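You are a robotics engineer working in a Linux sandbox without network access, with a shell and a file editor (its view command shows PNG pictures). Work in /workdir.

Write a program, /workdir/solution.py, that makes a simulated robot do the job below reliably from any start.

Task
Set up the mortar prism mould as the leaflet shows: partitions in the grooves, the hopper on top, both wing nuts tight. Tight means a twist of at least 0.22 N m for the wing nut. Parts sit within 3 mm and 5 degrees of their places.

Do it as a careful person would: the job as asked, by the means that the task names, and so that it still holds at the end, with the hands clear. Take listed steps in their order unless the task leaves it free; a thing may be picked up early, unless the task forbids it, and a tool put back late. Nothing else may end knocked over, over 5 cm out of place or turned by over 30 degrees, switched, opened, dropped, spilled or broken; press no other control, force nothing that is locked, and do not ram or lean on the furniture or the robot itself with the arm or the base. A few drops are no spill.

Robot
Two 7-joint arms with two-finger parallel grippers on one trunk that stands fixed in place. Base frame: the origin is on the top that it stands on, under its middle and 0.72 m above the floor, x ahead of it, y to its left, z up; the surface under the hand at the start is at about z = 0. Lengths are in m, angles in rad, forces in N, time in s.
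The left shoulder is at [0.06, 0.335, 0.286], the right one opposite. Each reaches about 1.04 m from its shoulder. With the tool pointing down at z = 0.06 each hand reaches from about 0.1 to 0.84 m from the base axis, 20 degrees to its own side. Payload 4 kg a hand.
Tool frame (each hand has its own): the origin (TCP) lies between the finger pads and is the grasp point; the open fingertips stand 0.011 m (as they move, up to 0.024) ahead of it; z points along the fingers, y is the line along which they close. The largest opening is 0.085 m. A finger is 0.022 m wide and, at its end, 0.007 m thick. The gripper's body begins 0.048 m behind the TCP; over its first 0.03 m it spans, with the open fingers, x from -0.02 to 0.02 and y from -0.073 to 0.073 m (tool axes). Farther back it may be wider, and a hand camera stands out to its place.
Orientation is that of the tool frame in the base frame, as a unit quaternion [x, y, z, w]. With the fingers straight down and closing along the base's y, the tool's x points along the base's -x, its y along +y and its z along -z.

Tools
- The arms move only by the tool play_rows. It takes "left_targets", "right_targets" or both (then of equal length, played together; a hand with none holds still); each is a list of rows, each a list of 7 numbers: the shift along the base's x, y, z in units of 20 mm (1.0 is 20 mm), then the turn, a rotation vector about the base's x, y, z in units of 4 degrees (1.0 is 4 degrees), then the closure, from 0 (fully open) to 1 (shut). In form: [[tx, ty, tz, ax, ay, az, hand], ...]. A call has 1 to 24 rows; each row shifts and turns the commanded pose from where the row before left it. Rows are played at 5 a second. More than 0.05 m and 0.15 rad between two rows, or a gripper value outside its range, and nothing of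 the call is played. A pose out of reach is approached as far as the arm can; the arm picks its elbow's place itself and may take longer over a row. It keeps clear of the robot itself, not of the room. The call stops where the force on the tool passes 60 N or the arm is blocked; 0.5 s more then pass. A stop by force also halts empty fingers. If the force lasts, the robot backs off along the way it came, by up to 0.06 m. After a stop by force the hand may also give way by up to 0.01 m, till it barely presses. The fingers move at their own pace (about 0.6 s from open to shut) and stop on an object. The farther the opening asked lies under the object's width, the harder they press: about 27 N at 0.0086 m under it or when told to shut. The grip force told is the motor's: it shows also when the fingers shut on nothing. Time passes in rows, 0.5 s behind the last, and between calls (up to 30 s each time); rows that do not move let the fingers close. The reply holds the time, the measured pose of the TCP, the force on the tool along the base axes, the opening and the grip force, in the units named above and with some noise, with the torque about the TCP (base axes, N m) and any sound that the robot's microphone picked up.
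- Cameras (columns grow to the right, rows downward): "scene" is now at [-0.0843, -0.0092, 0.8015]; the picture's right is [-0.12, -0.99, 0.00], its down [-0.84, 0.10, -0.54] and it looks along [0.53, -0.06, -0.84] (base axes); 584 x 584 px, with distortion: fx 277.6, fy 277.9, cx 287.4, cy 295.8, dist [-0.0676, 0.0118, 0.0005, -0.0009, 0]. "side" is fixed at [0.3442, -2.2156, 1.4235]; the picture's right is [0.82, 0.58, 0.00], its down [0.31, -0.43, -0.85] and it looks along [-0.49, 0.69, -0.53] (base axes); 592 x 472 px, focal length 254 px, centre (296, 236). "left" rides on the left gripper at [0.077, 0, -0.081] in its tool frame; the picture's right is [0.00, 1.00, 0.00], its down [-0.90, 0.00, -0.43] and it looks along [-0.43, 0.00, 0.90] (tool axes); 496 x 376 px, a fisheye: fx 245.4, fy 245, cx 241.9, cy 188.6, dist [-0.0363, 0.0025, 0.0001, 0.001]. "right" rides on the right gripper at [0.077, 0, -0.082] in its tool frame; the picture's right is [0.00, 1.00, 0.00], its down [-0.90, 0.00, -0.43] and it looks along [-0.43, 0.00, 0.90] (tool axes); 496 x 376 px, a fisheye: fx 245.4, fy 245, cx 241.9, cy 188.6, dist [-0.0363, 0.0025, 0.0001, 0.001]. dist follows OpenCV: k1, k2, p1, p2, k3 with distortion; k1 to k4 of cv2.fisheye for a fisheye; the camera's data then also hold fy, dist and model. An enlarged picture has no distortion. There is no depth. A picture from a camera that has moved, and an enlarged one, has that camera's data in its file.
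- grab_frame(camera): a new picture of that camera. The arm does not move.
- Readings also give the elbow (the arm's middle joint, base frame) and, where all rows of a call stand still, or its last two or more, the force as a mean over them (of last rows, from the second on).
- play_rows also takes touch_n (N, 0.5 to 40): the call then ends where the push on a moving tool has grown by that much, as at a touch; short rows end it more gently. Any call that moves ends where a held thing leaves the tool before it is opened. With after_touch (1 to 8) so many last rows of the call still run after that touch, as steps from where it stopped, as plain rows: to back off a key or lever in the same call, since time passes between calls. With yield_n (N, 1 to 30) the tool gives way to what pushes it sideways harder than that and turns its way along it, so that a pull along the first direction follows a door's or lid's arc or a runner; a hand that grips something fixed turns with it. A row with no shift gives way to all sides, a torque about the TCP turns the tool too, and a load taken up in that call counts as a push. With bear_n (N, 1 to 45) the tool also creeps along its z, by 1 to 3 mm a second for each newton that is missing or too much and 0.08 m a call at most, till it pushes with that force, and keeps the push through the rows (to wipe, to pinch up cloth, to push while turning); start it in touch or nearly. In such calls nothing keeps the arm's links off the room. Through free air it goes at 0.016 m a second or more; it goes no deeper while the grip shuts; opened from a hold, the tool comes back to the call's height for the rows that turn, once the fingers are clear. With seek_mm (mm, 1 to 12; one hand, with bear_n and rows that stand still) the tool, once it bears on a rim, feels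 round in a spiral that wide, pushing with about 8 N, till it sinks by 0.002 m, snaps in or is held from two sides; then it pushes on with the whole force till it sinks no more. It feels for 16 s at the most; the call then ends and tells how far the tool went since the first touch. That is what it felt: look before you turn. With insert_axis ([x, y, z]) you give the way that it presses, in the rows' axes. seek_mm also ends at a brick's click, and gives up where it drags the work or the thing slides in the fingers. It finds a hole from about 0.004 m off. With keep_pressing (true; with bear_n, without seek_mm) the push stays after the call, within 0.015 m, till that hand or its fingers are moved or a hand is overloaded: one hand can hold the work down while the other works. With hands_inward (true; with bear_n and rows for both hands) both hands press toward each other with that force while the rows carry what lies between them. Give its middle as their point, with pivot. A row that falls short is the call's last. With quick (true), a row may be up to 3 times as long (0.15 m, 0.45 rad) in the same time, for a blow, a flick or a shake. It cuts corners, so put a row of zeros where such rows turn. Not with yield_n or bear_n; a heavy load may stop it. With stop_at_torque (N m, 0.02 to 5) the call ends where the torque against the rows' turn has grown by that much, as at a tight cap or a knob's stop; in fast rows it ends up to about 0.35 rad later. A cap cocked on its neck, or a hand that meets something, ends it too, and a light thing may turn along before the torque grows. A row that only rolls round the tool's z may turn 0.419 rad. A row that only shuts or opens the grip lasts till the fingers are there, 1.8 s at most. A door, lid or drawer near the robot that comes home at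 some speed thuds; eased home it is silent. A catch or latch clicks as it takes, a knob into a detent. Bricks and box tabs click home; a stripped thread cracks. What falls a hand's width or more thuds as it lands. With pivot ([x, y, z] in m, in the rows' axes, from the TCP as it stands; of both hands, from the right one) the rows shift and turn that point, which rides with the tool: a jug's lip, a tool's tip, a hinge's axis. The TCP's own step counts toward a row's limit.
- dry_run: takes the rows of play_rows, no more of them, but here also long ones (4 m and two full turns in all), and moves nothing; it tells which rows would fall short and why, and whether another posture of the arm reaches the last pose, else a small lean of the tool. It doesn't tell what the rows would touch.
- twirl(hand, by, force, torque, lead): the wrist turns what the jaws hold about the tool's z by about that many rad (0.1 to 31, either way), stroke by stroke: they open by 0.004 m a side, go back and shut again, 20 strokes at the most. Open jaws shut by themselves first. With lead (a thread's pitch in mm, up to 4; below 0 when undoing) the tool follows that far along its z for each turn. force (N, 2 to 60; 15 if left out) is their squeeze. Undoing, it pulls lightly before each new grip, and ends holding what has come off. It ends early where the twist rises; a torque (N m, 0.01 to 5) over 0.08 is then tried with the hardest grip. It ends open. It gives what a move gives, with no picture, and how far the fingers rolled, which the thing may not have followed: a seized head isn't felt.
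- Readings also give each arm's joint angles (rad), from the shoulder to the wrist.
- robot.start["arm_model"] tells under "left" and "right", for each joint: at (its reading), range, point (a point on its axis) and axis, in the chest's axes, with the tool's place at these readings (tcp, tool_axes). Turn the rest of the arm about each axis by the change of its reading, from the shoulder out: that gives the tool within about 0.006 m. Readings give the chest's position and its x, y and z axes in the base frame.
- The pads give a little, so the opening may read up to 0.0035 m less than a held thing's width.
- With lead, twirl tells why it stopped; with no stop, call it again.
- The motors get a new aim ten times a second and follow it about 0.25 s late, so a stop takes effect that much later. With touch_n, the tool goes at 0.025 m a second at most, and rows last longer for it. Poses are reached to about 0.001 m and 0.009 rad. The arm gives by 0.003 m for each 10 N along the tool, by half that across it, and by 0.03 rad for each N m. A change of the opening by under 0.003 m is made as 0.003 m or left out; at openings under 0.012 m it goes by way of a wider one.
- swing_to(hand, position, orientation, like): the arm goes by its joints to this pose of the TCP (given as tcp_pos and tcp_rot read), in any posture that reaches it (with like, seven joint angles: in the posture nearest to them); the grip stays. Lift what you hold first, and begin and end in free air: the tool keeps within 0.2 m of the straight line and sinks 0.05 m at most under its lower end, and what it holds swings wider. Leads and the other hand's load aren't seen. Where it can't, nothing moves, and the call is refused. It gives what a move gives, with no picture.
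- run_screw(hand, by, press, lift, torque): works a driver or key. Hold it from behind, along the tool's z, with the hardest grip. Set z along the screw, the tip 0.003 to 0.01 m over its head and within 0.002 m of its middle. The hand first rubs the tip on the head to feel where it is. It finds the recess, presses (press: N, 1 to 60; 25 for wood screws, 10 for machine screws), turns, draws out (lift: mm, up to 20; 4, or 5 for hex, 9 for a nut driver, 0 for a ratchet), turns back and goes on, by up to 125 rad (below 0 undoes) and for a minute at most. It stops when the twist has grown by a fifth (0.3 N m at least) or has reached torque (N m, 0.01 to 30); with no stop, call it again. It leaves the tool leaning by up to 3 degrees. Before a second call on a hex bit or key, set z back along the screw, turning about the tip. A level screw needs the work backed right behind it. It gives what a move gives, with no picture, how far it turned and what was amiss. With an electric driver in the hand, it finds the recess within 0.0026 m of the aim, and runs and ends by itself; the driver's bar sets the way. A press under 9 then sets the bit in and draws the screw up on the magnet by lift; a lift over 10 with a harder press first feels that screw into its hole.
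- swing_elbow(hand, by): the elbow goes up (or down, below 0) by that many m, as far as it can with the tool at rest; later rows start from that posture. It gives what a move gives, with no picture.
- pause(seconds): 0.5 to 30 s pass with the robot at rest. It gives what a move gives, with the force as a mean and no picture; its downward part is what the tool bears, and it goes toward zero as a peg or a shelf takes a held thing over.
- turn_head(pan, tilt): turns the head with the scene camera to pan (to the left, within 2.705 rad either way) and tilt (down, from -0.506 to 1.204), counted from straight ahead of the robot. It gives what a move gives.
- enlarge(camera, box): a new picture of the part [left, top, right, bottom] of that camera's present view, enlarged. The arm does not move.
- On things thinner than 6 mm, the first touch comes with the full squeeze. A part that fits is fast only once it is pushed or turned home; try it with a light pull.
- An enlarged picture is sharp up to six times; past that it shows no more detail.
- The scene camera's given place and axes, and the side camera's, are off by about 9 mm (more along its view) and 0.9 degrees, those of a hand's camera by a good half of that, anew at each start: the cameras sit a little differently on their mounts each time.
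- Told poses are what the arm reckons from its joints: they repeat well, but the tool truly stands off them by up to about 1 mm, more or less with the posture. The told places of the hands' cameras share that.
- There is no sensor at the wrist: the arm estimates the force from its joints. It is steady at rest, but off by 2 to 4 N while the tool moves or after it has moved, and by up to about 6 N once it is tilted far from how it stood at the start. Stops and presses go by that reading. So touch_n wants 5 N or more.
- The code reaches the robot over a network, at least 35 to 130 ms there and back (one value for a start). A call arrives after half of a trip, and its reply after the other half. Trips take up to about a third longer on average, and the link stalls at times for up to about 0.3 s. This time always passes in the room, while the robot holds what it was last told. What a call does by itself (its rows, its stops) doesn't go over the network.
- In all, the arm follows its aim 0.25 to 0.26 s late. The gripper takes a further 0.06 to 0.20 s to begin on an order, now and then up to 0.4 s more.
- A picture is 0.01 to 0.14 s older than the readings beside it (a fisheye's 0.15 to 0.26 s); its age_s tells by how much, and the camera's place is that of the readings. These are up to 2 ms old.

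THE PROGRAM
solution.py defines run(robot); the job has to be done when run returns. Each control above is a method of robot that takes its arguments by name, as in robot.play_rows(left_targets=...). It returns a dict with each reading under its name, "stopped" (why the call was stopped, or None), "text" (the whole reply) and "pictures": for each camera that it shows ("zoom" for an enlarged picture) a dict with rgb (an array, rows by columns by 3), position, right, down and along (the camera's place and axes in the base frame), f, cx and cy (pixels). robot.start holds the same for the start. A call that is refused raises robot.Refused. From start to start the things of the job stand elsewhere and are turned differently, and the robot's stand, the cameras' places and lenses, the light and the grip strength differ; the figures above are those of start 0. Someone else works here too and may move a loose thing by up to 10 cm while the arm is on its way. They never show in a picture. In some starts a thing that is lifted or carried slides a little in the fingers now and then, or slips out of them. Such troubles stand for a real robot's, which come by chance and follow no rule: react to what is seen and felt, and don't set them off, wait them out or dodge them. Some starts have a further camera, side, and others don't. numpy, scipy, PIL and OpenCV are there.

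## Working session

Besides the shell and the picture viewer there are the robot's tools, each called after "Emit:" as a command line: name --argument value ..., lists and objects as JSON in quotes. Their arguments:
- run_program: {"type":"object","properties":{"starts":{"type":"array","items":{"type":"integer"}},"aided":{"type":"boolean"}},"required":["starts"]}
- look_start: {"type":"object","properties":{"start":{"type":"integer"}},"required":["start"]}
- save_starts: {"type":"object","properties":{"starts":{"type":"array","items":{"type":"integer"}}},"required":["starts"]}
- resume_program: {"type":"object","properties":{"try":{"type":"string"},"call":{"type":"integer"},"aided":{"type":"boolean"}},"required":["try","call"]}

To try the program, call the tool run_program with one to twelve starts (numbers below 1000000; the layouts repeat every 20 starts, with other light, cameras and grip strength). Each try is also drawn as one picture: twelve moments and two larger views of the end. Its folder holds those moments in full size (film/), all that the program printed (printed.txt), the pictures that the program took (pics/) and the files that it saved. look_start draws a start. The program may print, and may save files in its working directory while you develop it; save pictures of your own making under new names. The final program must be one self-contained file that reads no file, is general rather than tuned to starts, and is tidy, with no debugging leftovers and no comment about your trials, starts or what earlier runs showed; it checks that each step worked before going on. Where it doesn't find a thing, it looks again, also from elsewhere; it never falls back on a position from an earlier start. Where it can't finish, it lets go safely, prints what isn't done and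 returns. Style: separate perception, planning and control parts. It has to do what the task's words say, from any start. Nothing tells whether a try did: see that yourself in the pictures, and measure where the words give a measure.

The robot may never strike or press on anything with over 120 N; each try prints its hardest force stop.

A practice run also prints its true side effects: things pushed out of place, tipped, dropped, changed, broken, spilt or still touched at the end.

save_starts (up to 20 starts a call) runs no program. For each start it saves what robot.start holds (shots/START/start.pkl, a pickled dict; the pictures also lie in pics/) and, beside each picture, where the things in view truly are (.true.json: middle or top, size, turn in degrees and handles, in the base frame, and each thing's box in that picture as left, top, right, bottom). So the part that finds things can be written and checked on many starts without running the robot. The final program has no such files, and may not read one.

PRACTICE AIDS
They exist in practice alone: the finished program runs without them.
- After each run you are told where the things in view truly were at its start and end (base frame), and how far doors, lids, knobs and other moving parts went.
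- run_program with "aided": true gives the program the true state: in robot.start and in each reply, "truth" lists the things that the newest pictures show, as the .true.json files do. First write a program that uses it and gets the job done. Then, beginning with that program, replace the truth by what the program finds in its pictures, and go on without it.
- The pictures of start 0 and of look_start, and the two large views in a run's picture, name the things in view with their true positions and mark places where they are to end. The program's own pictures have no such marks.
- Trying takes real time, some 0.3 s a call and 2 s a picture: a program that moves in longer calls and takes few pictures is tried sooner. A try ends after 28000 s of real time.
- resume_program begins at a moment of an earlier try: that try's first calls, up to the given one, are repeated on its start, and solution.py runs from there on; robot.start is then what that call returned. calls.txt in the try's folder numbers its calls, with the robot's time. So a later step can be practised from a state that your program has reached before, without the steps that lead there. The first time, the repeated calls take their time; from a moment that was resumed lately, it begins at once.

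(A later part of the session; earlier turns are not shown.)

```bash
cd /workdir/dev; ls; cat /tmp/b0 /tmp/b1 | head -60; wc -l src/*.py
```

```text
L.sh
both.sh
build.sh
cal0.pkl
cal1.pkl
dimfit.py
drops.py
dv.py
ed.py
final.sh
hooks.py
ik1.py
inject.py
kin.py
layouts.py
lg.sh
lim.py
m1.py
m2.py
m3.py
m4.py
p1.py
p10.py
p11.py
p12.py
p13.py
p14.py
p15.py
p16.py
p17.py
p2.py
p3.py
p4.py
p5.py
p6.py
p7.py
p8.py
p9.py
plib.py
probe0.py
probe2.py
probe_elbow.py
probe_lib.py
show.py
src
src_061
src_062
stress1.py
stress2.py
strict.py
t1.py
t10.py
t11.py
t12.py
t13.py
t14.py
t15.py
t16.py
t18.py
t19.py
t2.py
t20.py
t21.py
t3.py
t4.py
t5.py
t6.py
t7.py
t8.py
t9.py
top.py
util.py
vw.py
062_start140 078 []
062_start141 042 []
062_start149 056 []
062_start149 078 []
062_start150 080 []
062_start151 069 []
    97 src/a_geom.py
   156 src/b_solids.py
    90 src/c_gripper.py
   161 src/d_parts.py
   215 src/e_view.py
    36 src/f_colour.py
   188 src/g_find.py
   259 src/h_parts.py
   168 src/i_askew.py
    89 src/p_kin.py
   276 src/q_route.py
   252 src/r_scene.py
   365 src/s_plan.py
   199 src/t_control.py
   161 src/v_survey.py
   461 src/w_skills.py
   135 src/y_job.py
  3308 total
```

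```bash
cd /workdir/dev; cat src/w_skills.py
```

```text
# ======================================================================
# Control: handling the parts
# ======================================================================

TOUCH, PUSH, SHOVE = 9, 10, 15
HOVER_HIGH, HOVER_LOW = 0.045, 0.012
TIGHT, SNUG, MOST_STROKES, CLEAR_OF_WINGS = 0.45, 2 * MM, 18, NUT_SPAN + 0.012
SEATED, THREADED, DEEP_IN_GROOVES = 2.5 * MM, 2.2 * MM, 0.012
PAD_FRICTION = 0.58
JAW_PLAY = 0.55  # how far the jaws can turn on a nut's hub till they meet its wings
GIVE = 0.15 * MM  # how far the arm gives sideways for each newton
AIM_OFFSETS = 0.7 * MM * np.array([(0, 0), (0, 0), (1, 1), (-1, -1), (1, -1), (-1, 1)])


def turned_since(start, tool):
    """How far a tool that points down has turned clockwise, within a stroke."""
    return wrap(yaw_of(start) - yaw_of(tool) - STROKE / 2) + STROKE / 2


class Fitter(Cell):
    """Takes parts, lays them down and sets them into the mould."""

    def side_views(self, arm, plate):
        """From one place a plate's height and lean hardly show, so the hand swings aside about it, if it has room, and back."""
        start, router = arm.pose, self.router(arm)
        for angle in (0.4, -0.4, 0.25, -0.25):
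            poses = straight(start, lifted(plate.frame @ turn(X, angle) @ inverse(plate.frame) @ start, 0.01))
            if router.hand_gap(poses).min() > TRAVEL_CLEARANCE and router.follows(arm.joints, poses) is not None:
                arm.play(poses)
                arm.rest(1)
                view = arm.look(plate.points, margin=25)
                arm.move(start)
                return [view]
        return []

    def inspect(self, arm, thing):
        """The thing as the hand's camera shows it from close by."""
        views = self.side_views(arm, thing) if thing.kind in THICKNESS else []
        arm.rest(1)
        found = recognise([*views, arm.look(thing.points, margin=25)], thing, self.scene.obstacles(thing))
        self.scene.replace(thing)
        if not found:
            raise Lost(f"the {thing.kind.name} is not where it was seen")
        self.scene.things = [other for other in self.scene.things if overlap(other, found.solids.grown(2 * MM)) < 0.2] + [found]
        return found

    def look_closer(self, thing):
        """Inspect a thing from above, or from nearer the middle of the bench, where the least of it is hidden."""
        arm = min(self.arms, key=lambda arm: np.linalg.norm(arm.kinematics.shoulder - thing.place))
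        self.park(arm.other)
        solids, router = self.scene.obstacles(thing), self.router(arm)
        inward = unit((self.scene.base.place + 0.1 * X - thing.place) * (1, 1, 0))
        goals = [downward(*thing.place + height * Z + aside * inward, yaw)
                 for height, aside in ((0.14, 0), (0.19, 0), (0.16, 0.07), (0.19, 0.12)) for yaw in np.arange(8) * np.pi / 4]
        goals = [T for T in goals if router.hand_gap([T])[0] > TRAVEL_CLEARANCE and len(router.postures(T))]
        goals.sort(key=lambda T: solids.hide(thing.points, (T @ arm.lens_in_tool)[:3, 3]).mean() + distance(T, thing.frame))
        self.go(arm, goals[:10])
        return self.inspect(arm, thing)

    def line_up(self, plan, choose):
        """Bring the hand before the thing, and plan anew for what it sees there till the plan holds."""
        arm = plan.arm
        self.park(arm.other)
        self.ease(arm)
        for _ in range(3):
            arm.set_opening(plan.pick.opening)
            self.go(arm, [backed(plan.pick.tool)], [plan.pick.tool])
            thing = self.inspect(arm, plan.thing)
            plan = choose(thing, [arm]) if thing.kind is plan.thing.kind else None
            if not plan or distance(backed(plan.pick.tool), arm.pose) < 0.015 > angle_between(plan.pick.tool, arm.pose) / 20:
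                break
        return plan

    def grasp(self, plan):
        """Bring the jaws round the thing and close them. They may stop short, if that leaves a hold."""
        arm, stance, grip, thing = plan.arm, plan.pick, plan.grip, plan.thing
        flat = thing.rest.name == "flat"

        def shortfall():
            return (inverse(arm.pose) @ stance.tool)[2, 3]

        stopped = arm.move(backed(stance.tool, 0.008), 0.008, touch_n=TOUCH) or arm.move(stance.tool, 0.004, touch_n=TOUCH)
        if not stopped and distance(arm.pose, stance.tool) > 5 * MM:
            self.release(arm, stance)
            raise Blocked(f"the {arm.side} arm does not get to the {thing.kind.name}")
        if flat and not stopped:  # the fingertips feel for what the plate lies on
            stopped = arm.move(backed(stance.tool, -8 * MM), 0.003, touch_n=TOUCH) or arm.move(stance.tool)
            say('   felt for it',round(shortfall()*1e3,1),arm.force,arm.pose[2,3])
        if stopped and thing.kind in THICKNESS and not grip.across and shortfall() < grip.bite - 6 * MM:
            arm.set_opening(0)  # this rights a plate that leans
            arm.set_opening(grip.width + 5 * MM)
            stopped = arm.move(stance.tool, 0.004, touch_n=TOUCH)
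        if stopped and shortfall() < grip.bite - (2 * MM if grip.across or thing.kind in SMALL_PARTS else 9 * MM):
            advance = tip_ahead(grip.width) - tip_ahead(arm.opening)  # the fingertips go ahead as they close
            stopped = arm.move(backed(arm.pose, advance + (-1.5 if flat else 1.5) * MM))
        if stopped:
            self.release(arm, stance)
            raise Jammed(f"the jaws do not get round the {thing.kind.name}")
        self.close_on(arm, thing, grip, stance)

    def close_on(self, arm, thing, grip, stance):
        """Shut the jaws on a thing; on a plate's edges in two steps, lest a finger that misses let the other push it far."""
        for opening in (grip.width - 0.01, 0) if grip.across and thing.kind in THICKNESS else (0,):
            arm.set_opening(opening)
            excess = arm.opening - grip.width
            say('   edges',round(excess*1e3,1),arm.force,arm.pose[2,3]) if opening else 0
            if not -5 * MM < excess < 3 * MM:
                self.release(arm, stance)
                raise (Jammed if excess > 0 else Lost)(f"the jaws do not close on the {thing.kind.name} as planned")
        arm.held = Held(thing.kind, grip, inverse(grip.tool))
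        self.scene.replace(thing)

    def take_hold(self, plan):
        plan.arm.set_opening(plan.pick.opening)
        self.go(plan.arm, [backed(plan.pick.tool)], [plan.pick.tool])
        self.grasp(plan)

    def lift_out(self, arm, stance, thing):
        way = backed if thing.kind in SMALL_PARTS else lifted
        if arm.move(way(stance.tool, 0.02), 0.005, touch_n=17) or arm.move(way(stance.tool)):
            arm.move(stance.tool, 0.004, touch_n=TOUCH)
            self.release(arm, stance)
            self.scene.replace(None, thing)
            raise Jammed(f"the {thing.kind.name} does not come free")

    @staticmethod
    def draw_up(arm):
        """Raise the end of a jammed plate till it is free, by a long, steady pull, no harder than the pads can hold."""
        start, idle, most = arm.pose, arm.force, PAD_FRICTION * arm.reading("grasp_force")
        for _ in range(100):
            load = arm.force - idle
            if most + load[2] > 0:
                arm.move(moved(arm.pose, (*GIVE * load[:2], np.clip((most + load[2]) / 3, 1.2, 4) * MM)))
            resists = idle[2] - arm.force[2] > 0.6 * most
            if resists:
                arm.order("pause", seconds=20)
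            say('   pull',round(distance(start,arm.pose)*1e3,1),arm.force-idle,round(most,1))
            if distance(start, arm.pose) > (0.065 if resists else 0.04):
                return

    def slide_to(self, arm, plate, grip):
        """Lead the open jaws along a plate to a grip; they may drag it a little. Returns the plate as it stands then."""
        for _ in range(3):
            poses = straight(arm.pose, plate.pose @ grip.tool, step=0.005)
            if self.router(arm).follows(arm.joints, poses) is None:
                break
            arm.play(poses, touch_n=TOUCH)
            arm.rest(2)
            seen = recognise([arm.look(plate.points, margin=40)], plate, self.scene.obstacles()) or plate
            along, aside, _ = (inverse(plate.frame) @ seen.frame)[:3, 3]
            say('   slid',round(along*1e3,1),round(aside*1e3,1),six(inverse(plate.pose@grip.tool)@arm.pose))
            if abs(along) > 0.055 or abs(aside) > 0.01:
                break
            plate = askew(plate.kind, plate.pose @ shift(along))
            if abs((inverse(plate.pose) @ arm.pose @ inverse(grip.tool))[0, 3]) < 6 * MM:
                break
        return plate

    def work_loose(self, plan):
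        """Free a plate, which the arm holds by an end, from what jams it. The jaws stay round it, lest it topple."""
        arm, grip = plan.arm, plan.grip
        self.draw_up(arm)
        arm.move(lifted(plan.pick.tool, -0.02), 0.004, touch_n=SHOVE)
        say('   lowered end',six(arm.pose),arm.force)
        middle = Grip(shift(-grip.contact[0, 3]) @ grip.contact, grip.bite, grip.width)
        plate = askew(plan.thing.kind, flat_pose(*arm.part[:2, 3], RACK_HEIGHT + 0.016, yaw_of(arm.part)))
        arm.held = None
        arm.set_opening(grip.width + 3 * MM)
        arm.move(lifted(arm.pose, min((plate.pose @ middle.tool - arm.pose)[2, 3], 0)), 0.005, touch_n=TOUCH)
        arm.set_opening(grip.width + 8 * MM)
        plate = self.slide_to(arm, plate, middle)
        stance = Stance(arm.pose, plan.pick.opening, backed)
        self.close_on(arm, plate, middle, stance)
        self.lift_out(arm, stance, plate)
        self.refit(arm, jolted=True)

    def refit(self, arm, points=(), jolted=False):
        """Look at the held part, and at further points, and note how the part sits in the jaws.

        A partition shows little but its top edge, so its end under the camera is looked at closely too.
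        """
        arm.rest(2)
        kind = arm.held.kind
        views = [arm.look(np.vstack([apply(arm.part, kind.shape.points), *points]))]
        if kind is PARTITION:
            ends = apply(arm.part, lattice([-0.076, 0.076], [0], [-PLATE_HEIGHT / 2, PLATE_HEIGHT / 2]))
            views.append(arm.look(ends[[np.linalg.norm(ends - views[0].eye, axis=1).argmin()]]))
        fit = fit_held(views, kind, arm.part, arm.pose, self.scene.obstacles(), jolted)
        if fit.support > 0.4:
            arm.held.in_tool = inverse(arm.pose) @ fit.pose
        return [view.hiding(kind.shape.solids.at(arm.part)) for view in views]

    def release(self, arm, stance):
        arm.held = None
        arm.set_opening(stance.opening)
        arm.move(stance.way(arm.pose, 0.012), 0.004)
        arm.move(stance.way(arm.pose, APPROACH - 0.012))

    def carry(self, arm, part, then):
        """Bring the held part to that pose."""
        if arm.held.kind in SMALL_PARTS and self.scene.steps[0][0].thing:
            for place in self.scene.way_round(arm.part[:3, 3], part[:3, 3]):
                with contextlib.suppress(Blocked):
                    self.go(arm, [arm.tool_for(pose(place + height * Z, part[:3, :3])) for height in (0.1, 0.14)])
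        self.go(arm, [arm.tool_for(part)], then)

    def lay_down(self, plan):
        arm, goal = plan.arm, plan.place.tool @ inverse(plan.grip.tool)
        self.carry(arm, lifted(goal, HOVER_HIGH), [arm.tool_for(goal)])
        self.refit(arm)
        if not arm.move(arm.tool_for(lifted(goal, 0.006)), 0.008, touch_n=TOUCH):
            arm.move(arm.tool_for(lifted(goal, -0.001)), 0.002, touch_n=6)
        say('  down',six(arm.pose),arm.force,arm.opening)
        self.release(arm, plan.place)
        truth(self.link,plan.result.kind.name,plan.result.pose)
        self.scene.replace(None, plan.result)

    def let_go(self, arm):
        """Put away what the hand holds; where that cannot be done, lower it onto what is below and open."""
        if not arm.held:
            return
        plans = Planner(self.scene, [arm]).putting_away(arm, askew(arm.held.kind, arm.part), arm.held.grip)
        for plan in itertools.islice(plans, 0, 12, 3):
            try:
                return self.lay_down(plan)
            except Setback:
                if not arm.held:
                    raise
        stance = Stance(arm.pose, arm.opening + 0.012, lifted)
        arm.held = None
        arm.move(lifted(arm.pose, 0.02 - arm.pose[2, 3]), 0.005, touch_n=TOUCH)
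        self.release(arm, stance)
        raise Lost("a part had to be let go")

    def hand_over(self, giver):
        """Pass a plate that is held by its edges to the other hand, which takes it by its faces."""
        taker, planner = giver.other, Planner(self.scene, self.arms)
        offers = list(itertools.islice(planner.offers(giver), 2))
        self.go(giver, offers)
        for look in (True, False):
            plan = planner.taking_over(giver, giver.pose, giver.links())
            if not plan:
                raise Setback("the other hand cannot take the plate over")
            taker.set_opening(plan.pick.opening)
            self.go(taker, [backed(plan.pick.tool)])
            say('  offer',giver.side,six(giver.pose),giver.joints.round(1),taker.joints.round(1),six(plan.grip.tool))
            if look:
                taker.rest(1)
                view = taker.look(apply(giver.part, giver.held.kind.shape.points))
                fit = fit_offered(view, giver.held.kind, giver.part, gripper_solids(giver.opening).at(giver.pose))
                if fit.support < 0.4:
                    raise Setback("the plate does not show in the hand that offers it")
                giver.held.in_tool = inverse(giver.pose) @ fit.pose
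        self.grasp(plan)
        say('  taken',six(inverse(plan.pick.tool)@taker.pose),taker.force,giver.force)
        self.release(giver, Stance(giver.pose, PLATE_HEIGHT + 0.012, backed))
        self.park(giver)

    @staticmethod
    def lead_into_grooves(arm, entry):
        """Dip a partition's far end and nose it into its groove; then let the near end down, wagging it."""
        far = -np.sign(arm.pose[:3, 0] @ entry[:3, 0])
        corner = shift(far * PARTITION_SIZE[0] / 2, 0, -PLATE_HEIGHT / 2)

        def tool(ahead, aside, depth, dip, wag):
            there = shift(far * ahead * MM, aside * MM, -depth * MM) @ turn(Z, wag * DEG) @ turn(Y, far * dip * DEG)
            return arm.tool_for(entry @ corner @ there @ inverse(corner))

        waves = np.sin(np.arange(1, 21) * np.pi / 4)
        arm.play([tool(-6, 0, depth, dip, 0) for depth, dip in ((-3, 0), (-3, 0), (1, 1.6), (6, 3.3), (6, 3.3))]
                 + [tool(ahead, 2 * wave, 6, 3.3, 0) for ahead, wave in zip(np.linspace(-3, 2, 16), waves)])
        say('   nosed',six(inverse(entry)@arm.part),arm.force,arm.reading('moment'))
        arm.play([tool(2, 0, 6, dip, 0.9 * wave) for dip, wave in zip(np.linspace(2.2, 0, 20), waves)] + [tool(0, 0, 8, 0, 0)] * 2)

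    def lower_into(self, arm, slot, goal, offset):
        """Aim by pictures of both the part and the mould, and lower the part. Returns the goal as they show it."""
        kind, views = slot.kind, []
        target = [apply(lifted(goal, by), kind.shape.points) for by in (0, -0.05 * (kind is NUT))]
        for height in (HOVER_HIGH, HOVER_LOW):
            arm.move(arm.tool_for(lifted(goal, slot.depth + height)))
            views = self.refit(arm, target) + views * (kind in SMALL_PARTS)
        frame = fit_mould(views, self.scene, arm.base_frame, kind)
        seen = frame @ inverse(arm.base_frame) @ goal
        goal = seen @ shift(*offset)
        if kind is PARTITION:
            self.lead_into_grooves(arm, lifted(goal, slot.depth))
            say('   felt',six(inverse(lifted(goal, slot.depth))@arm.part),arm.force,arm.reading('moment')); truth(self.link,'partition',arm.part)
        else:
            arm.move(arm.tool_for(lifted(goal, slot.depth + 0.003)))

        def press_down():
            """Lower the part for as long as it sinks; the rubbing of a groove can feel like a touch."""
            for _ in range(5):
                before = arm.part[2, 3]
                arm.move(lifted(arm.pose, goal[2, 3] - before - 0.004), 0.004, touch_n=7)
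                if arm.part[2, 3] < goal[2, 3] + SEATED or before - arm.part[2, 3] < 1.5 * MM:
                    break
            return arm.part[2, 3] - goal[2, 3]

        if SEATED < press_down() < slot.depth + 0.004 and kind is not PARTITION:
            say('   seek from', round((arm.part[2, 3] - goal[2, 3])*1e3,1))
            arm.rest(2, bear_n=PUSH, seek_mm=3, insert_axis=[0, 0, -1])
            press_down()
        return seen

    def start_thread(self, arm, seat):
        """Give the held nut its first half turn. Returns whether it has taken the thread; if not, it is turned back."""
        axis, start = pose(arm.part[:3, 3]), arm.pose

        def turning(first, last):
            return [axis @ turn(Z, -angle) @ inverse(axis) @ start for angle in np.linspace(first, last, 25)[1:]]

        arm.play(turning(0, STROKE), stop_at_torque=0.3)
        arm.move(lifted(arm.pose, seat[2, 3] - arm.part[2, 3]), 0.002, touch_n=7)
        say('started',six(inverse(pose(seat[:3,3]))@arm.part),arm.opening,arm.force,arm.reading('moment'))
        if arm.part[2, 3] < seat[2, 3] + THREADED:
            return True
        arm.play(turning(turned_since(start, arm.pose), 0))
        return False

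    def push_home(self, arm, seat):
        """Push the held partition down, if both its ends are in their grooves. Returns whether they are."""
        highest = arm.part[2, 3] - seat[2, 3]
        if DEEP_IN_GROOVES < highest < PLATE_HEIGHT - 0.01:
            self.refit(arm, jolted=True)
            say('   stuck',six(inverse(seat)@arm.part))
            highest = arm.part[2, 3] + abs(arm.part[2, 0]) * PARTITION_SIZE[0] / 2 - seat[2, 3]
        if highest > PLATE_HEIGHT - 0.01:
            return False
        if highest > DEEP_IN_GROOVES:  # it wedges unless it is level
            arm.move(arm.tool_for(arm.part @ turn(Y, np.arctan(arm.part[2, 0] / arm.part[2, 2]))), touch_n=SHOVE)
        arm.move(lifted(arm.pose, seat[2, 3] - arm.part[2, 3] - 0.004), 0.004, touch_n=SHOVE)
        say('   pushed',six(inverse(seat)@arm.part),arm.force)
        return True

    def insert(self, arm, slot, goal):
        """Set the held part into its slot. A partition that misses its grooves swings, and has to be grasped anew."""
        kind, goal = slot.kind, arm.base_frame @ inverse(self.scene.base.frame) @ goal
        tool = arm.tool_for(goal)
        self.carry(arm, lifted(goal, slot.depth + HOVER_HIGH), [tool, *stroke(tool) * (kind is NUT)])
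        for offset in AIM_OFFSETS[:1 if kind is PARTITION else None]:
            seat = self.lower_into(arm, slot, goal, offset)
            if (self.push_home(arm, seat) if kind is PARTITION
                    else arm.part[2, 3] < seat[2, 3] + SEATED and (kind is not NUT or self.start_thread(arm, seat))):
                return
            arm.move(lifted(arm.pose, seat[2, 3] + slot.depth + HOVER_HIGH - arm.part[2, 3]), 0.01)
            self.refit(arm, jolted=True)
        raise Setback(f"the {kind.name} does not go in")

    def confirm(self, arm, slot, part):
        """Look at a part that was let go in its slot, and note it there if it sits right. Returns its pose as seen."""
        scene = self.scene
        arm.rest(1)
        views = [arm.look(apply(part, slot.kind.shape.points), margin=25)]
        seat = arm.base_frame @ inverse(scene.base.frame) @ scene.seat(slot)
        guesses = [flat_pose(*seat[:2, 3], part[2, 3] if slot.kind is NUT else seat[2, 3], yaw_of(part)), part]
        if slot.kind is NUT:
            guesses += [guesses[0] @ turn(Z, yaw * DEG) for yaw in range(-90, 90, 15)]
        slot.thing = None
        slot.thing, seen = find_seated(views, scene, arm.base_frame, slot, guesses)
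        if not slot.thing:
            raise Lost(f"the {slot.kind.name} does not sit right")
        return seen

    @staticmethod
    def pull_tight(arm, start):
        """Turn the nut in the jaws by half a turn at the most, trying the twist wherever it rises. Is it tight?"""
        idle = arm.twist
        for _ in range(12):
            stopped = arm.roll(STROKE - turned_since(start, arm.pose), 0.13, stop_at_torque=0.3)
            for _ in range(8 if stopped else 0):
                arm.roll(0.025)
                say('   twist',round(turned_since(start,arm.pose)/DEG,1),arm.opening,arm.twist,idle)
                if min(arm.twist, arm.twist - idle) > TIGHT:
                    return True
            if turned_since(start, arm.pose) > STROKE - 0.1:
                break
        return False

    def turn_down(self, arm, tool, free, most):
        """Turn a nut by half turns, the `free` ones briskly; the jaws stay at one height, and the nut sinks between them.

        Returns the angle turned, and whether the nut is tight.
        """
        total, tight = 0.0, False
        for count in range(most):
            if count:
                arm.set_opening(CLEAR_OF_WINGS)
                arm.free_elbow()
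                arm.roll(-turned_since(tool, arm.pose), 0.32)
                arm.free_elbow()
                if distance(tool, arm.pose) > 0.8 * MM or angle_between(tool, arm.pose) > 0.03:
                    arm.move(tool)
            arm.set_opening(0)
            if count < free:
                arm.roll(STROKE, stop_at_torque=TIGHT)
            else:
                tight = self.pull_tight(arm, tool)
            turned = turned_since(tool, arm.pose)
            say('stroke',count,free,tool[:3,3]*1e3,round(turned/DEG),arm.opening,arm.force,arm.reading('moment'))
            total += turned
            if tight or turned < STROKE - 0.1:
                break
        return total, tight

    def screw_down(self, plan, partner):
        """Run a nut down its stud and tighten it.

        A nut that bears alone would lever the hopper up, so it stops short of its sleeve till its partner is down too.
        """
        arm, slot, tool = plan.arm, plan.slot, plan.pick.tool
        self.park(arm.other)
        arm.set_opening(CLEAR_OF_WINGS)
        self.go(arm, [backed(tool)], [tool, *stroke(tool)])
        nut = self.confirm(arm, slot, arm.base_frame @ inverse(self.scene.base.frame) @ slot.thing.pose)
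        tool = min((flat_pose(*nut[:2, 3], SLEEVE_TOP, yaw_of(nut) + yaw) @ plan.grip.tool for yaw in (0, np.pi)),
                   key=lambda T: angle_between(T, tool))
        stance = Stance(tool, CLEAR_OF_WINGS, lifted)
        if arm.move(backed(tool, 0.03)) or arm.move(tool, 0.005, touch_n=TOUCH):
            self.release(arm, stance)
            raise Lost("the jaws do not get round the wing nut")
        free = int((slot.gap - 0.6 * MM) / (PITCH * STROKE / (2 * np.pi)))
        turned, tight = self.turn_down(arm, tool, free, MOST_STROKES if partner.gap < SNUG else free)
        partner.tight &= turned < JAW_PLAY + 0.35
        nut = arm.pose @ inverse(plan.grip.tool)
        self.release(arm, stance)
        self.confirm(arm, slot, nut)
        truth(self.link,'nut');truth(self.link,'sleeve')
        slot.tight = tight and slot.gap < SNUG
        if tight and not slot.tight:
            raise Setback("a wing nut binds above its sleeve")

    def shove(self, plan):
        """Push a thing along the bench, for as long as it slides easily. It has to be found anew after that."""
        arm, start = plan.arm, plan.pick.tool
        arm.set_opening(0)
        self.go(arm, [backed(start)], [start, plan.place.tool])
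        if arm.move(start, 0.005, touch_n=TOUCH):
            arm.move(backed(arm.pose, 2 * MM))
        if arm.pose[2, 3] - start[2, 3] < np.ptp(plan.thing.points[:, 2]) - 4 * MM:
            arm.move(lifted(plan.place.tool, arm.pose[2, 3] - start[2, 3]), 0.005, touch_n=SHOVE)
            arm.move(moved(arm.pose, -0.004 * unit(plan.place.tool[:3, 3] - start[:3, 3])))
        self.release(arm, plan.place)
        raise Lost(f"the {plan.thing.kind.name} had to be pushed out of a tight place")

    def perform(self, plan):
        arm = plan.arm
        if not plan.grip:
            return self.shove(plan)
        self.take_hold(plan)
        self.lift_out(arm, plan.pick, plan.thing)
        if not plan.place:
            return self.hand_over(arm)
        if not plan.slot:
            return self.lay_down(plan)
        self.insert(arm, plan.slot, plan.place.tool @ inverse(plan.grip.tool))
        part = arm.part
        self.release(arm, plan.place)
        self.confirm(arm, plan.slot, part)
```

```bash
cd /workdir/dev; cat t21.py; echo ---; cat /tmp/b0; echo ---; cat /tmp/b1; ps aux | grep t21 | head; cat src/i_askew.py
```

```text
from t16 import *
import os
G=globals(); _borne=borne
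fs=sorted(glob.glob('/workdir/runs/0[56]*/survey*.pkl'))[int(sys.argv[1])::2]
for f in fs:
    d=pickle.load(open(f,'rb'))
    if not d.get('mishaps') or not (d['wanted'][0]+d['wanted'][1]) or 'unmoved' not in d: continue
    run=f.split('/')[-2]; s=sload(run,int(f[-7:-4])); notes=[]
    def spy(thing,others):
        r=_borne(thing,others)
        if not r and thing.score>.6: notes.append((th(thing),round(float(thing.score),2),round(float(thing.points[:,2].min()),3),min([round(float(np.linalg.norm(x['centre']-thing.place)),3) for x in (s.get('truth') or {}).values() if 'plate' in x['name']],default=None)))
        return r
    find_plates.__globals__['borne']=spy
    try: find_plates(s['views'],s['base'],s['fixed'],s['wanted'][END_PLATE]+s['wanted'][PARTITION],s['mishaps'],[fat_thing(*t) for t in s['unmoved']])
    except Exception as e: notes.append(repr(e))
    print(run,f[-7:-4],notes,flush=True)
---
062_start140 078 []
062_start141 042 []
062_start149 056 []
---
062_start149 078 []
062_start150 080 []
062_start151 069 []
agent    18490  0.0  0.0   4320  2680 ?        S    22:00   0:00 grep t21


# ======================================================================
# Perception: parts that have fallen and lie askew
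# ======================================================================

SURE, CERTAIN, FALL_REACH = 0.7, 0.83, 0.22


class ColourField:
    """For one view, how far points show outside the patches of a colour (below 0: inside)."""

    def __init__(self, view, colour):
        mask = getattr(view.colours, colour)
        outside, inside = (ndimage.distance_transform_edt(~(m & view.clear)) for m in (mask, ~mask))
        self.view, self.layers = view, np.dstack([outside - inside, view.clear]).astype(np.float32)

    def at(self, poses, points):
        """For each pose and each point that it carries: that distance in m, and whether the point shows."""
        placed = points @ poses[:, :3, :3].transpose(0, 2, 1) + poses[:, None, :3, 3]
        pixels, shows = np.moveaxis(sample(self.layers, self.view.project(placed)), 2, 0)
        return pixels * np.linalg.norm(poses[:, None, :3, 3] - self.view.eye, axis=2) / self.view.f[0], shows


def plate_match(fields, kind, poses, blur):
    """How well a plate at each pose explains the patches of steel: 1 at best.

    Only the faces that mirror the ceiling look like steel; the others take the colour of what they stand on.
    """
    half, normals = np.abs(kind.shape.points).max(axis=0), np.array([Y, Z, -Y, -Z])
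    corners = normals + np.roll(normals, -1, axis=0)
    points = half * np.concatenate([corners[:, None] + np.linspace(-0.9, 0.9, 6)[:, None] * X,
                                    normals[:, None] + np.array([-1, 1, -0.8, -0.3, 0.3, 0.8])[:, None] * X], axis=1)
    faces = normals @ poses[:, :3, :3].transpose(0, 2, 1)
    gain, total = 0, 0
    for field in fields:
        sight = unit(field.view.eye - poses[:, None, :3, 3])
        facing = (faces * sight).sum(axis=2)
        bright = (facing > 0.1) & (2 * facing * faces[..., 2] - sight[..., 2] > 0.1)
        off, shows = (a.reshape(len(poses), 4, -1) for a in field.at(poses, points.reshape(-1, 3)))
        weights = np.repeat(np.dstack([bright ^ np.roll(bright, -1, axis=1), 3 * bright, bright]), (6, 2, 4), axis=2) * shows
        off[..., 8:] = np.maximum(off[..., 8:], 0)
        gain += (weights * (np.exp(-0.5 * (off / blur) ** 2) - 0.5 * (off > 2 * blur))).sum(axis=(1, 2))
        total += weights.sum(axis=(1, 2))
    return gain / np.maximum(total, 8 * len(fields))


def hopper_match(fields, kind, poses, blur):
    """The share of a hopper at each pose that shows within the patches of its colour."""
    votes = [field.at(poses, kind.spheres.centres[::6]) for field in fields]
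    gain = sum(shows * np.exp(-0.5 * (np.maximum(off, 0) / blur) ** 2) for off, shows in votes)
    return gain.mean(axis=1) / np.maximum(sum(shows for _, shows in votes).mean(axis=1), 0.4 * len(fields))


def climb(match, start, spread):
    """The pose near `start` that matches best, and its match. `spread` is for the shifts in the base's axes and the turns in its own."""
    random, middle, spread = np.random.default_rng(0), np.zeros(6), np.diag(spread)
    for blur in np.geomspace(6 * MM, 1.5 * MM, 8):
        steps = middle + random.standard_normal((160, 6)) @ spread
        poses = np.tile(start, (len(steps), 1, 1))
        poses[:, :3, 3] += steps[:, :3]
        poses[:, :3, :3] = start[:3, :3] @ Rotation.from_rotvec(steps[:, 3:]).as_matrix()
        scores = match(poses, blur)
        best = steps[np.argsort(-scores)[:20]]
        middle = best.mean(axis=0)
        spread = np.linalg.cholesky(np.cov(best.T) + 0.15 * spread.T @ spread).T
    return scores.max(), poses[scores.argmax()]


def askew(kind, part, score=0.0):
    """The thing for a part at any pose."""
    frame = flat_pose(*part[:3, 3], yaw_of(part))
    rest = Rest("askew", kind.shape, inverse(frame) @ part, part[2, 3], 2 * np.pi, (4 * MM, 0.12, 0.04))
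    return Thing(kind, rest, frame, score)


def fit_askew(views, kind, starts, spread, others):
    """The part that shows near one of the starts, in whatever way it lies."""
    fields = [ColourField(view, kind.colour or "steel") for view in views]

    def match(poses, blur):
        placed = kind.spheres.centres[::9] @ poses[:, :3, :3].transpose(0, 2, 1) + poses[:, None, :3, 3]
        sunk = np.minimum(near.gaps(placed.reshape(-1, 3)).min(axis=0).reshape(len(poses), -1), 0).mean(axis=1)
        return (hopper_match if kind is HOPPER else plate_match)(fields, kind, poses, blur) + sunk / (2 * MM)

    near = BENCH + others.only(others.gaps(starts[0][None, :3, 3])[:, 0] < 0.15)
    peaks = sorted((climb(match, start, spread) for start in starts), key=lambda peak: -peak[0])
    fits = [askew(kind, part @ S).fitted(views, 0.005, others) for score, part in peaks[:4] if score > peaks[0][0] - 0.15
            for S in (np.eye(4), turn(Z, np.pi))[:1 + (kind is END_PLATE)]]
    fits = [askew(kind, fit.pose, (fit.score + match(fit.pose[None], 2 * MM)[0]) / 2) for fit in fits]
    return max(fits, key=lambda fit: fit.score)


def unexplained(views, points, solids):
    """The share of the lines of sight through the points that meet none of the solids on their way to the bench."""
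    eyes = [view.eye for view in views]
    return np.mean([~solids.hide(eye + (points - eye) * eye[2] / (eye[2] - points[:, 2:]), eye) for eye in eyes])


def find_fallen_plates(views, base, fixed, sure, mishaps):
    """Plates in any attitude, other than the sure ones, near the places of the mishaps."""
    found, spine = [], np.linspace(-0.07, 0.07, 8)[:, None] * X
    for height in (0.012, 0.03, 0.05, 0.08):
        others = fixed + union(plate.solids for plate in sure + [plate for plate in found if plate.score > SURE])
        pale = above_base(others, base).grown(5 * MM)
        for frame in ColourSlice(views, "steel", height, base, others).bars(0.166, 0.028, 0.3):
            near = nearest_views(views, frame[:3, 3], 6)
            if (np.linalg.norm((mishaps - frame[:3, 3])[:, :2], axis=1).min() < FALL_REACH
                    and unexplained(near, apply(frame, spine), pale) > 0.2):
                starts = [lifted(frame, -0.006) @ turn(X, roll) for roll in np.arange(8) * np.pi / 8]
                found += [fit_askew(near, kind, starts, [0.012, 0.012, 0.012, 0.15, 0.12, 0.1], others) for kind in THICKNESS]
    return found


def overlap(thing, solids):
    """The share of a thing that lies within the solids."""
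    return (solids.gaps(apply(thing.pose, thing.kind.spheres.centres)).min(axis=0) < 0).mean()


def above_base(solids, base):
    return solids.only(solids.gaps(base.place[None] + BASE_TOP / 2 * Z)[:, 0] > 0)


def find_plates(views, base, fixed, count, mishaps, unmoved):
    """The plates that stand or lie level. Too few are made up from those known to be unmoved, then from those that lie askew."""
    level = find_level_plates(views, base, fixed)
    taken = above_base(fixed, base) + union(plate.solids.grown(2 * MM) for plate in level if plate.score > SURE)
    missed = [Thing(plate.kind, plate.rest, plate.frame, SURE, plate.ground) for plate in unmoved if overlap(plate, taken) < 0.2]
    level += missed[:max(count - sum(plate.score > SURE for plate in level), 0)]
    sure = [plate for plate in level if plate.score >= SURE]
    fallen = find_fallen_plates(views, base, fixed, sure, np.array(mishaps)) if mishaps and len(sure) < count else []
    plates = []
    for plate in sorted(level + fallen, key=lambda plate: -plate.score - 0.05 * (plate in level)):
        others = above_base(fixed, base) + union(other.solids for other in plates)
        middles = apply(plate.pose, plate.kind.spheres.centres)
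        if overlap(plate, others) < 0.2 and (plate in level or borne(plate, others) and unexplained(
                nearest_views(views, plate.place, 6), middles, others.grown(3 * MM)) > 0.15):
            plates.append(plate)
    return [askew(plate.kind, plate.pose, plate.score) if propped(plate) else plate for plate in plates]


def propped(plate):
    """Whether a plate that was fitted as lying flat rests on something other than the ground."""
    return plate.rest.name == "flat" and (plate.place[2] > plate.ground + plate.rest.height + 3 * MM or tilt_of(plate.frame) > 0.08)


def find_fallen_hopper(views, others):
    """The hopper in any attitude and at any height, or None."""
    sightings = [(poses[0], view.eye) for view in views for poses in find_by_colour(view, HOPPER)]
    sightings = sorted(sightings, key=lambda sighting: -sighting[0].score)[:3]
    starts = [moved(thing.frame, (eye - thing.place) * height / eye[2]) for thing, eye in sightings for height in (0.01, 0.05, 0.09)]
    if starts:
        return fit_askew(nearest_views(views, starts[0][:3, 3], 6), HOPPER, starts, [0.02, 0.02, 0.02, 0.25, 0.2, 0.15], others)
    return None


def on_ledge(views, thing, base, solids):
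    """Whether something bears a small part at the height of its underside: one of the solids, or low clutter on the bench."""
    foot = np.array([*thing.place[:2], thing.ground])
    if thing.ground > BASE_TOP:
        return solids.gaps(foot[None]).min() < 5 * MM
    ring = [turn(Z, angle)[:3, 0] * 0.03 + foot for angle in np.arange(24) * np.pi / 12]
    return not ground_at(base, foot) and colour_share(views, "bench", np.array([ring])).mean() < 0.3


def borne(thing, others):
    """Whether something can bear the thing: the bench, low clutter or one of the other solids."""
    return thing.points[:, 2].min() < 0.02 or others.gaps(thing.points).min() < 4 * MM
```

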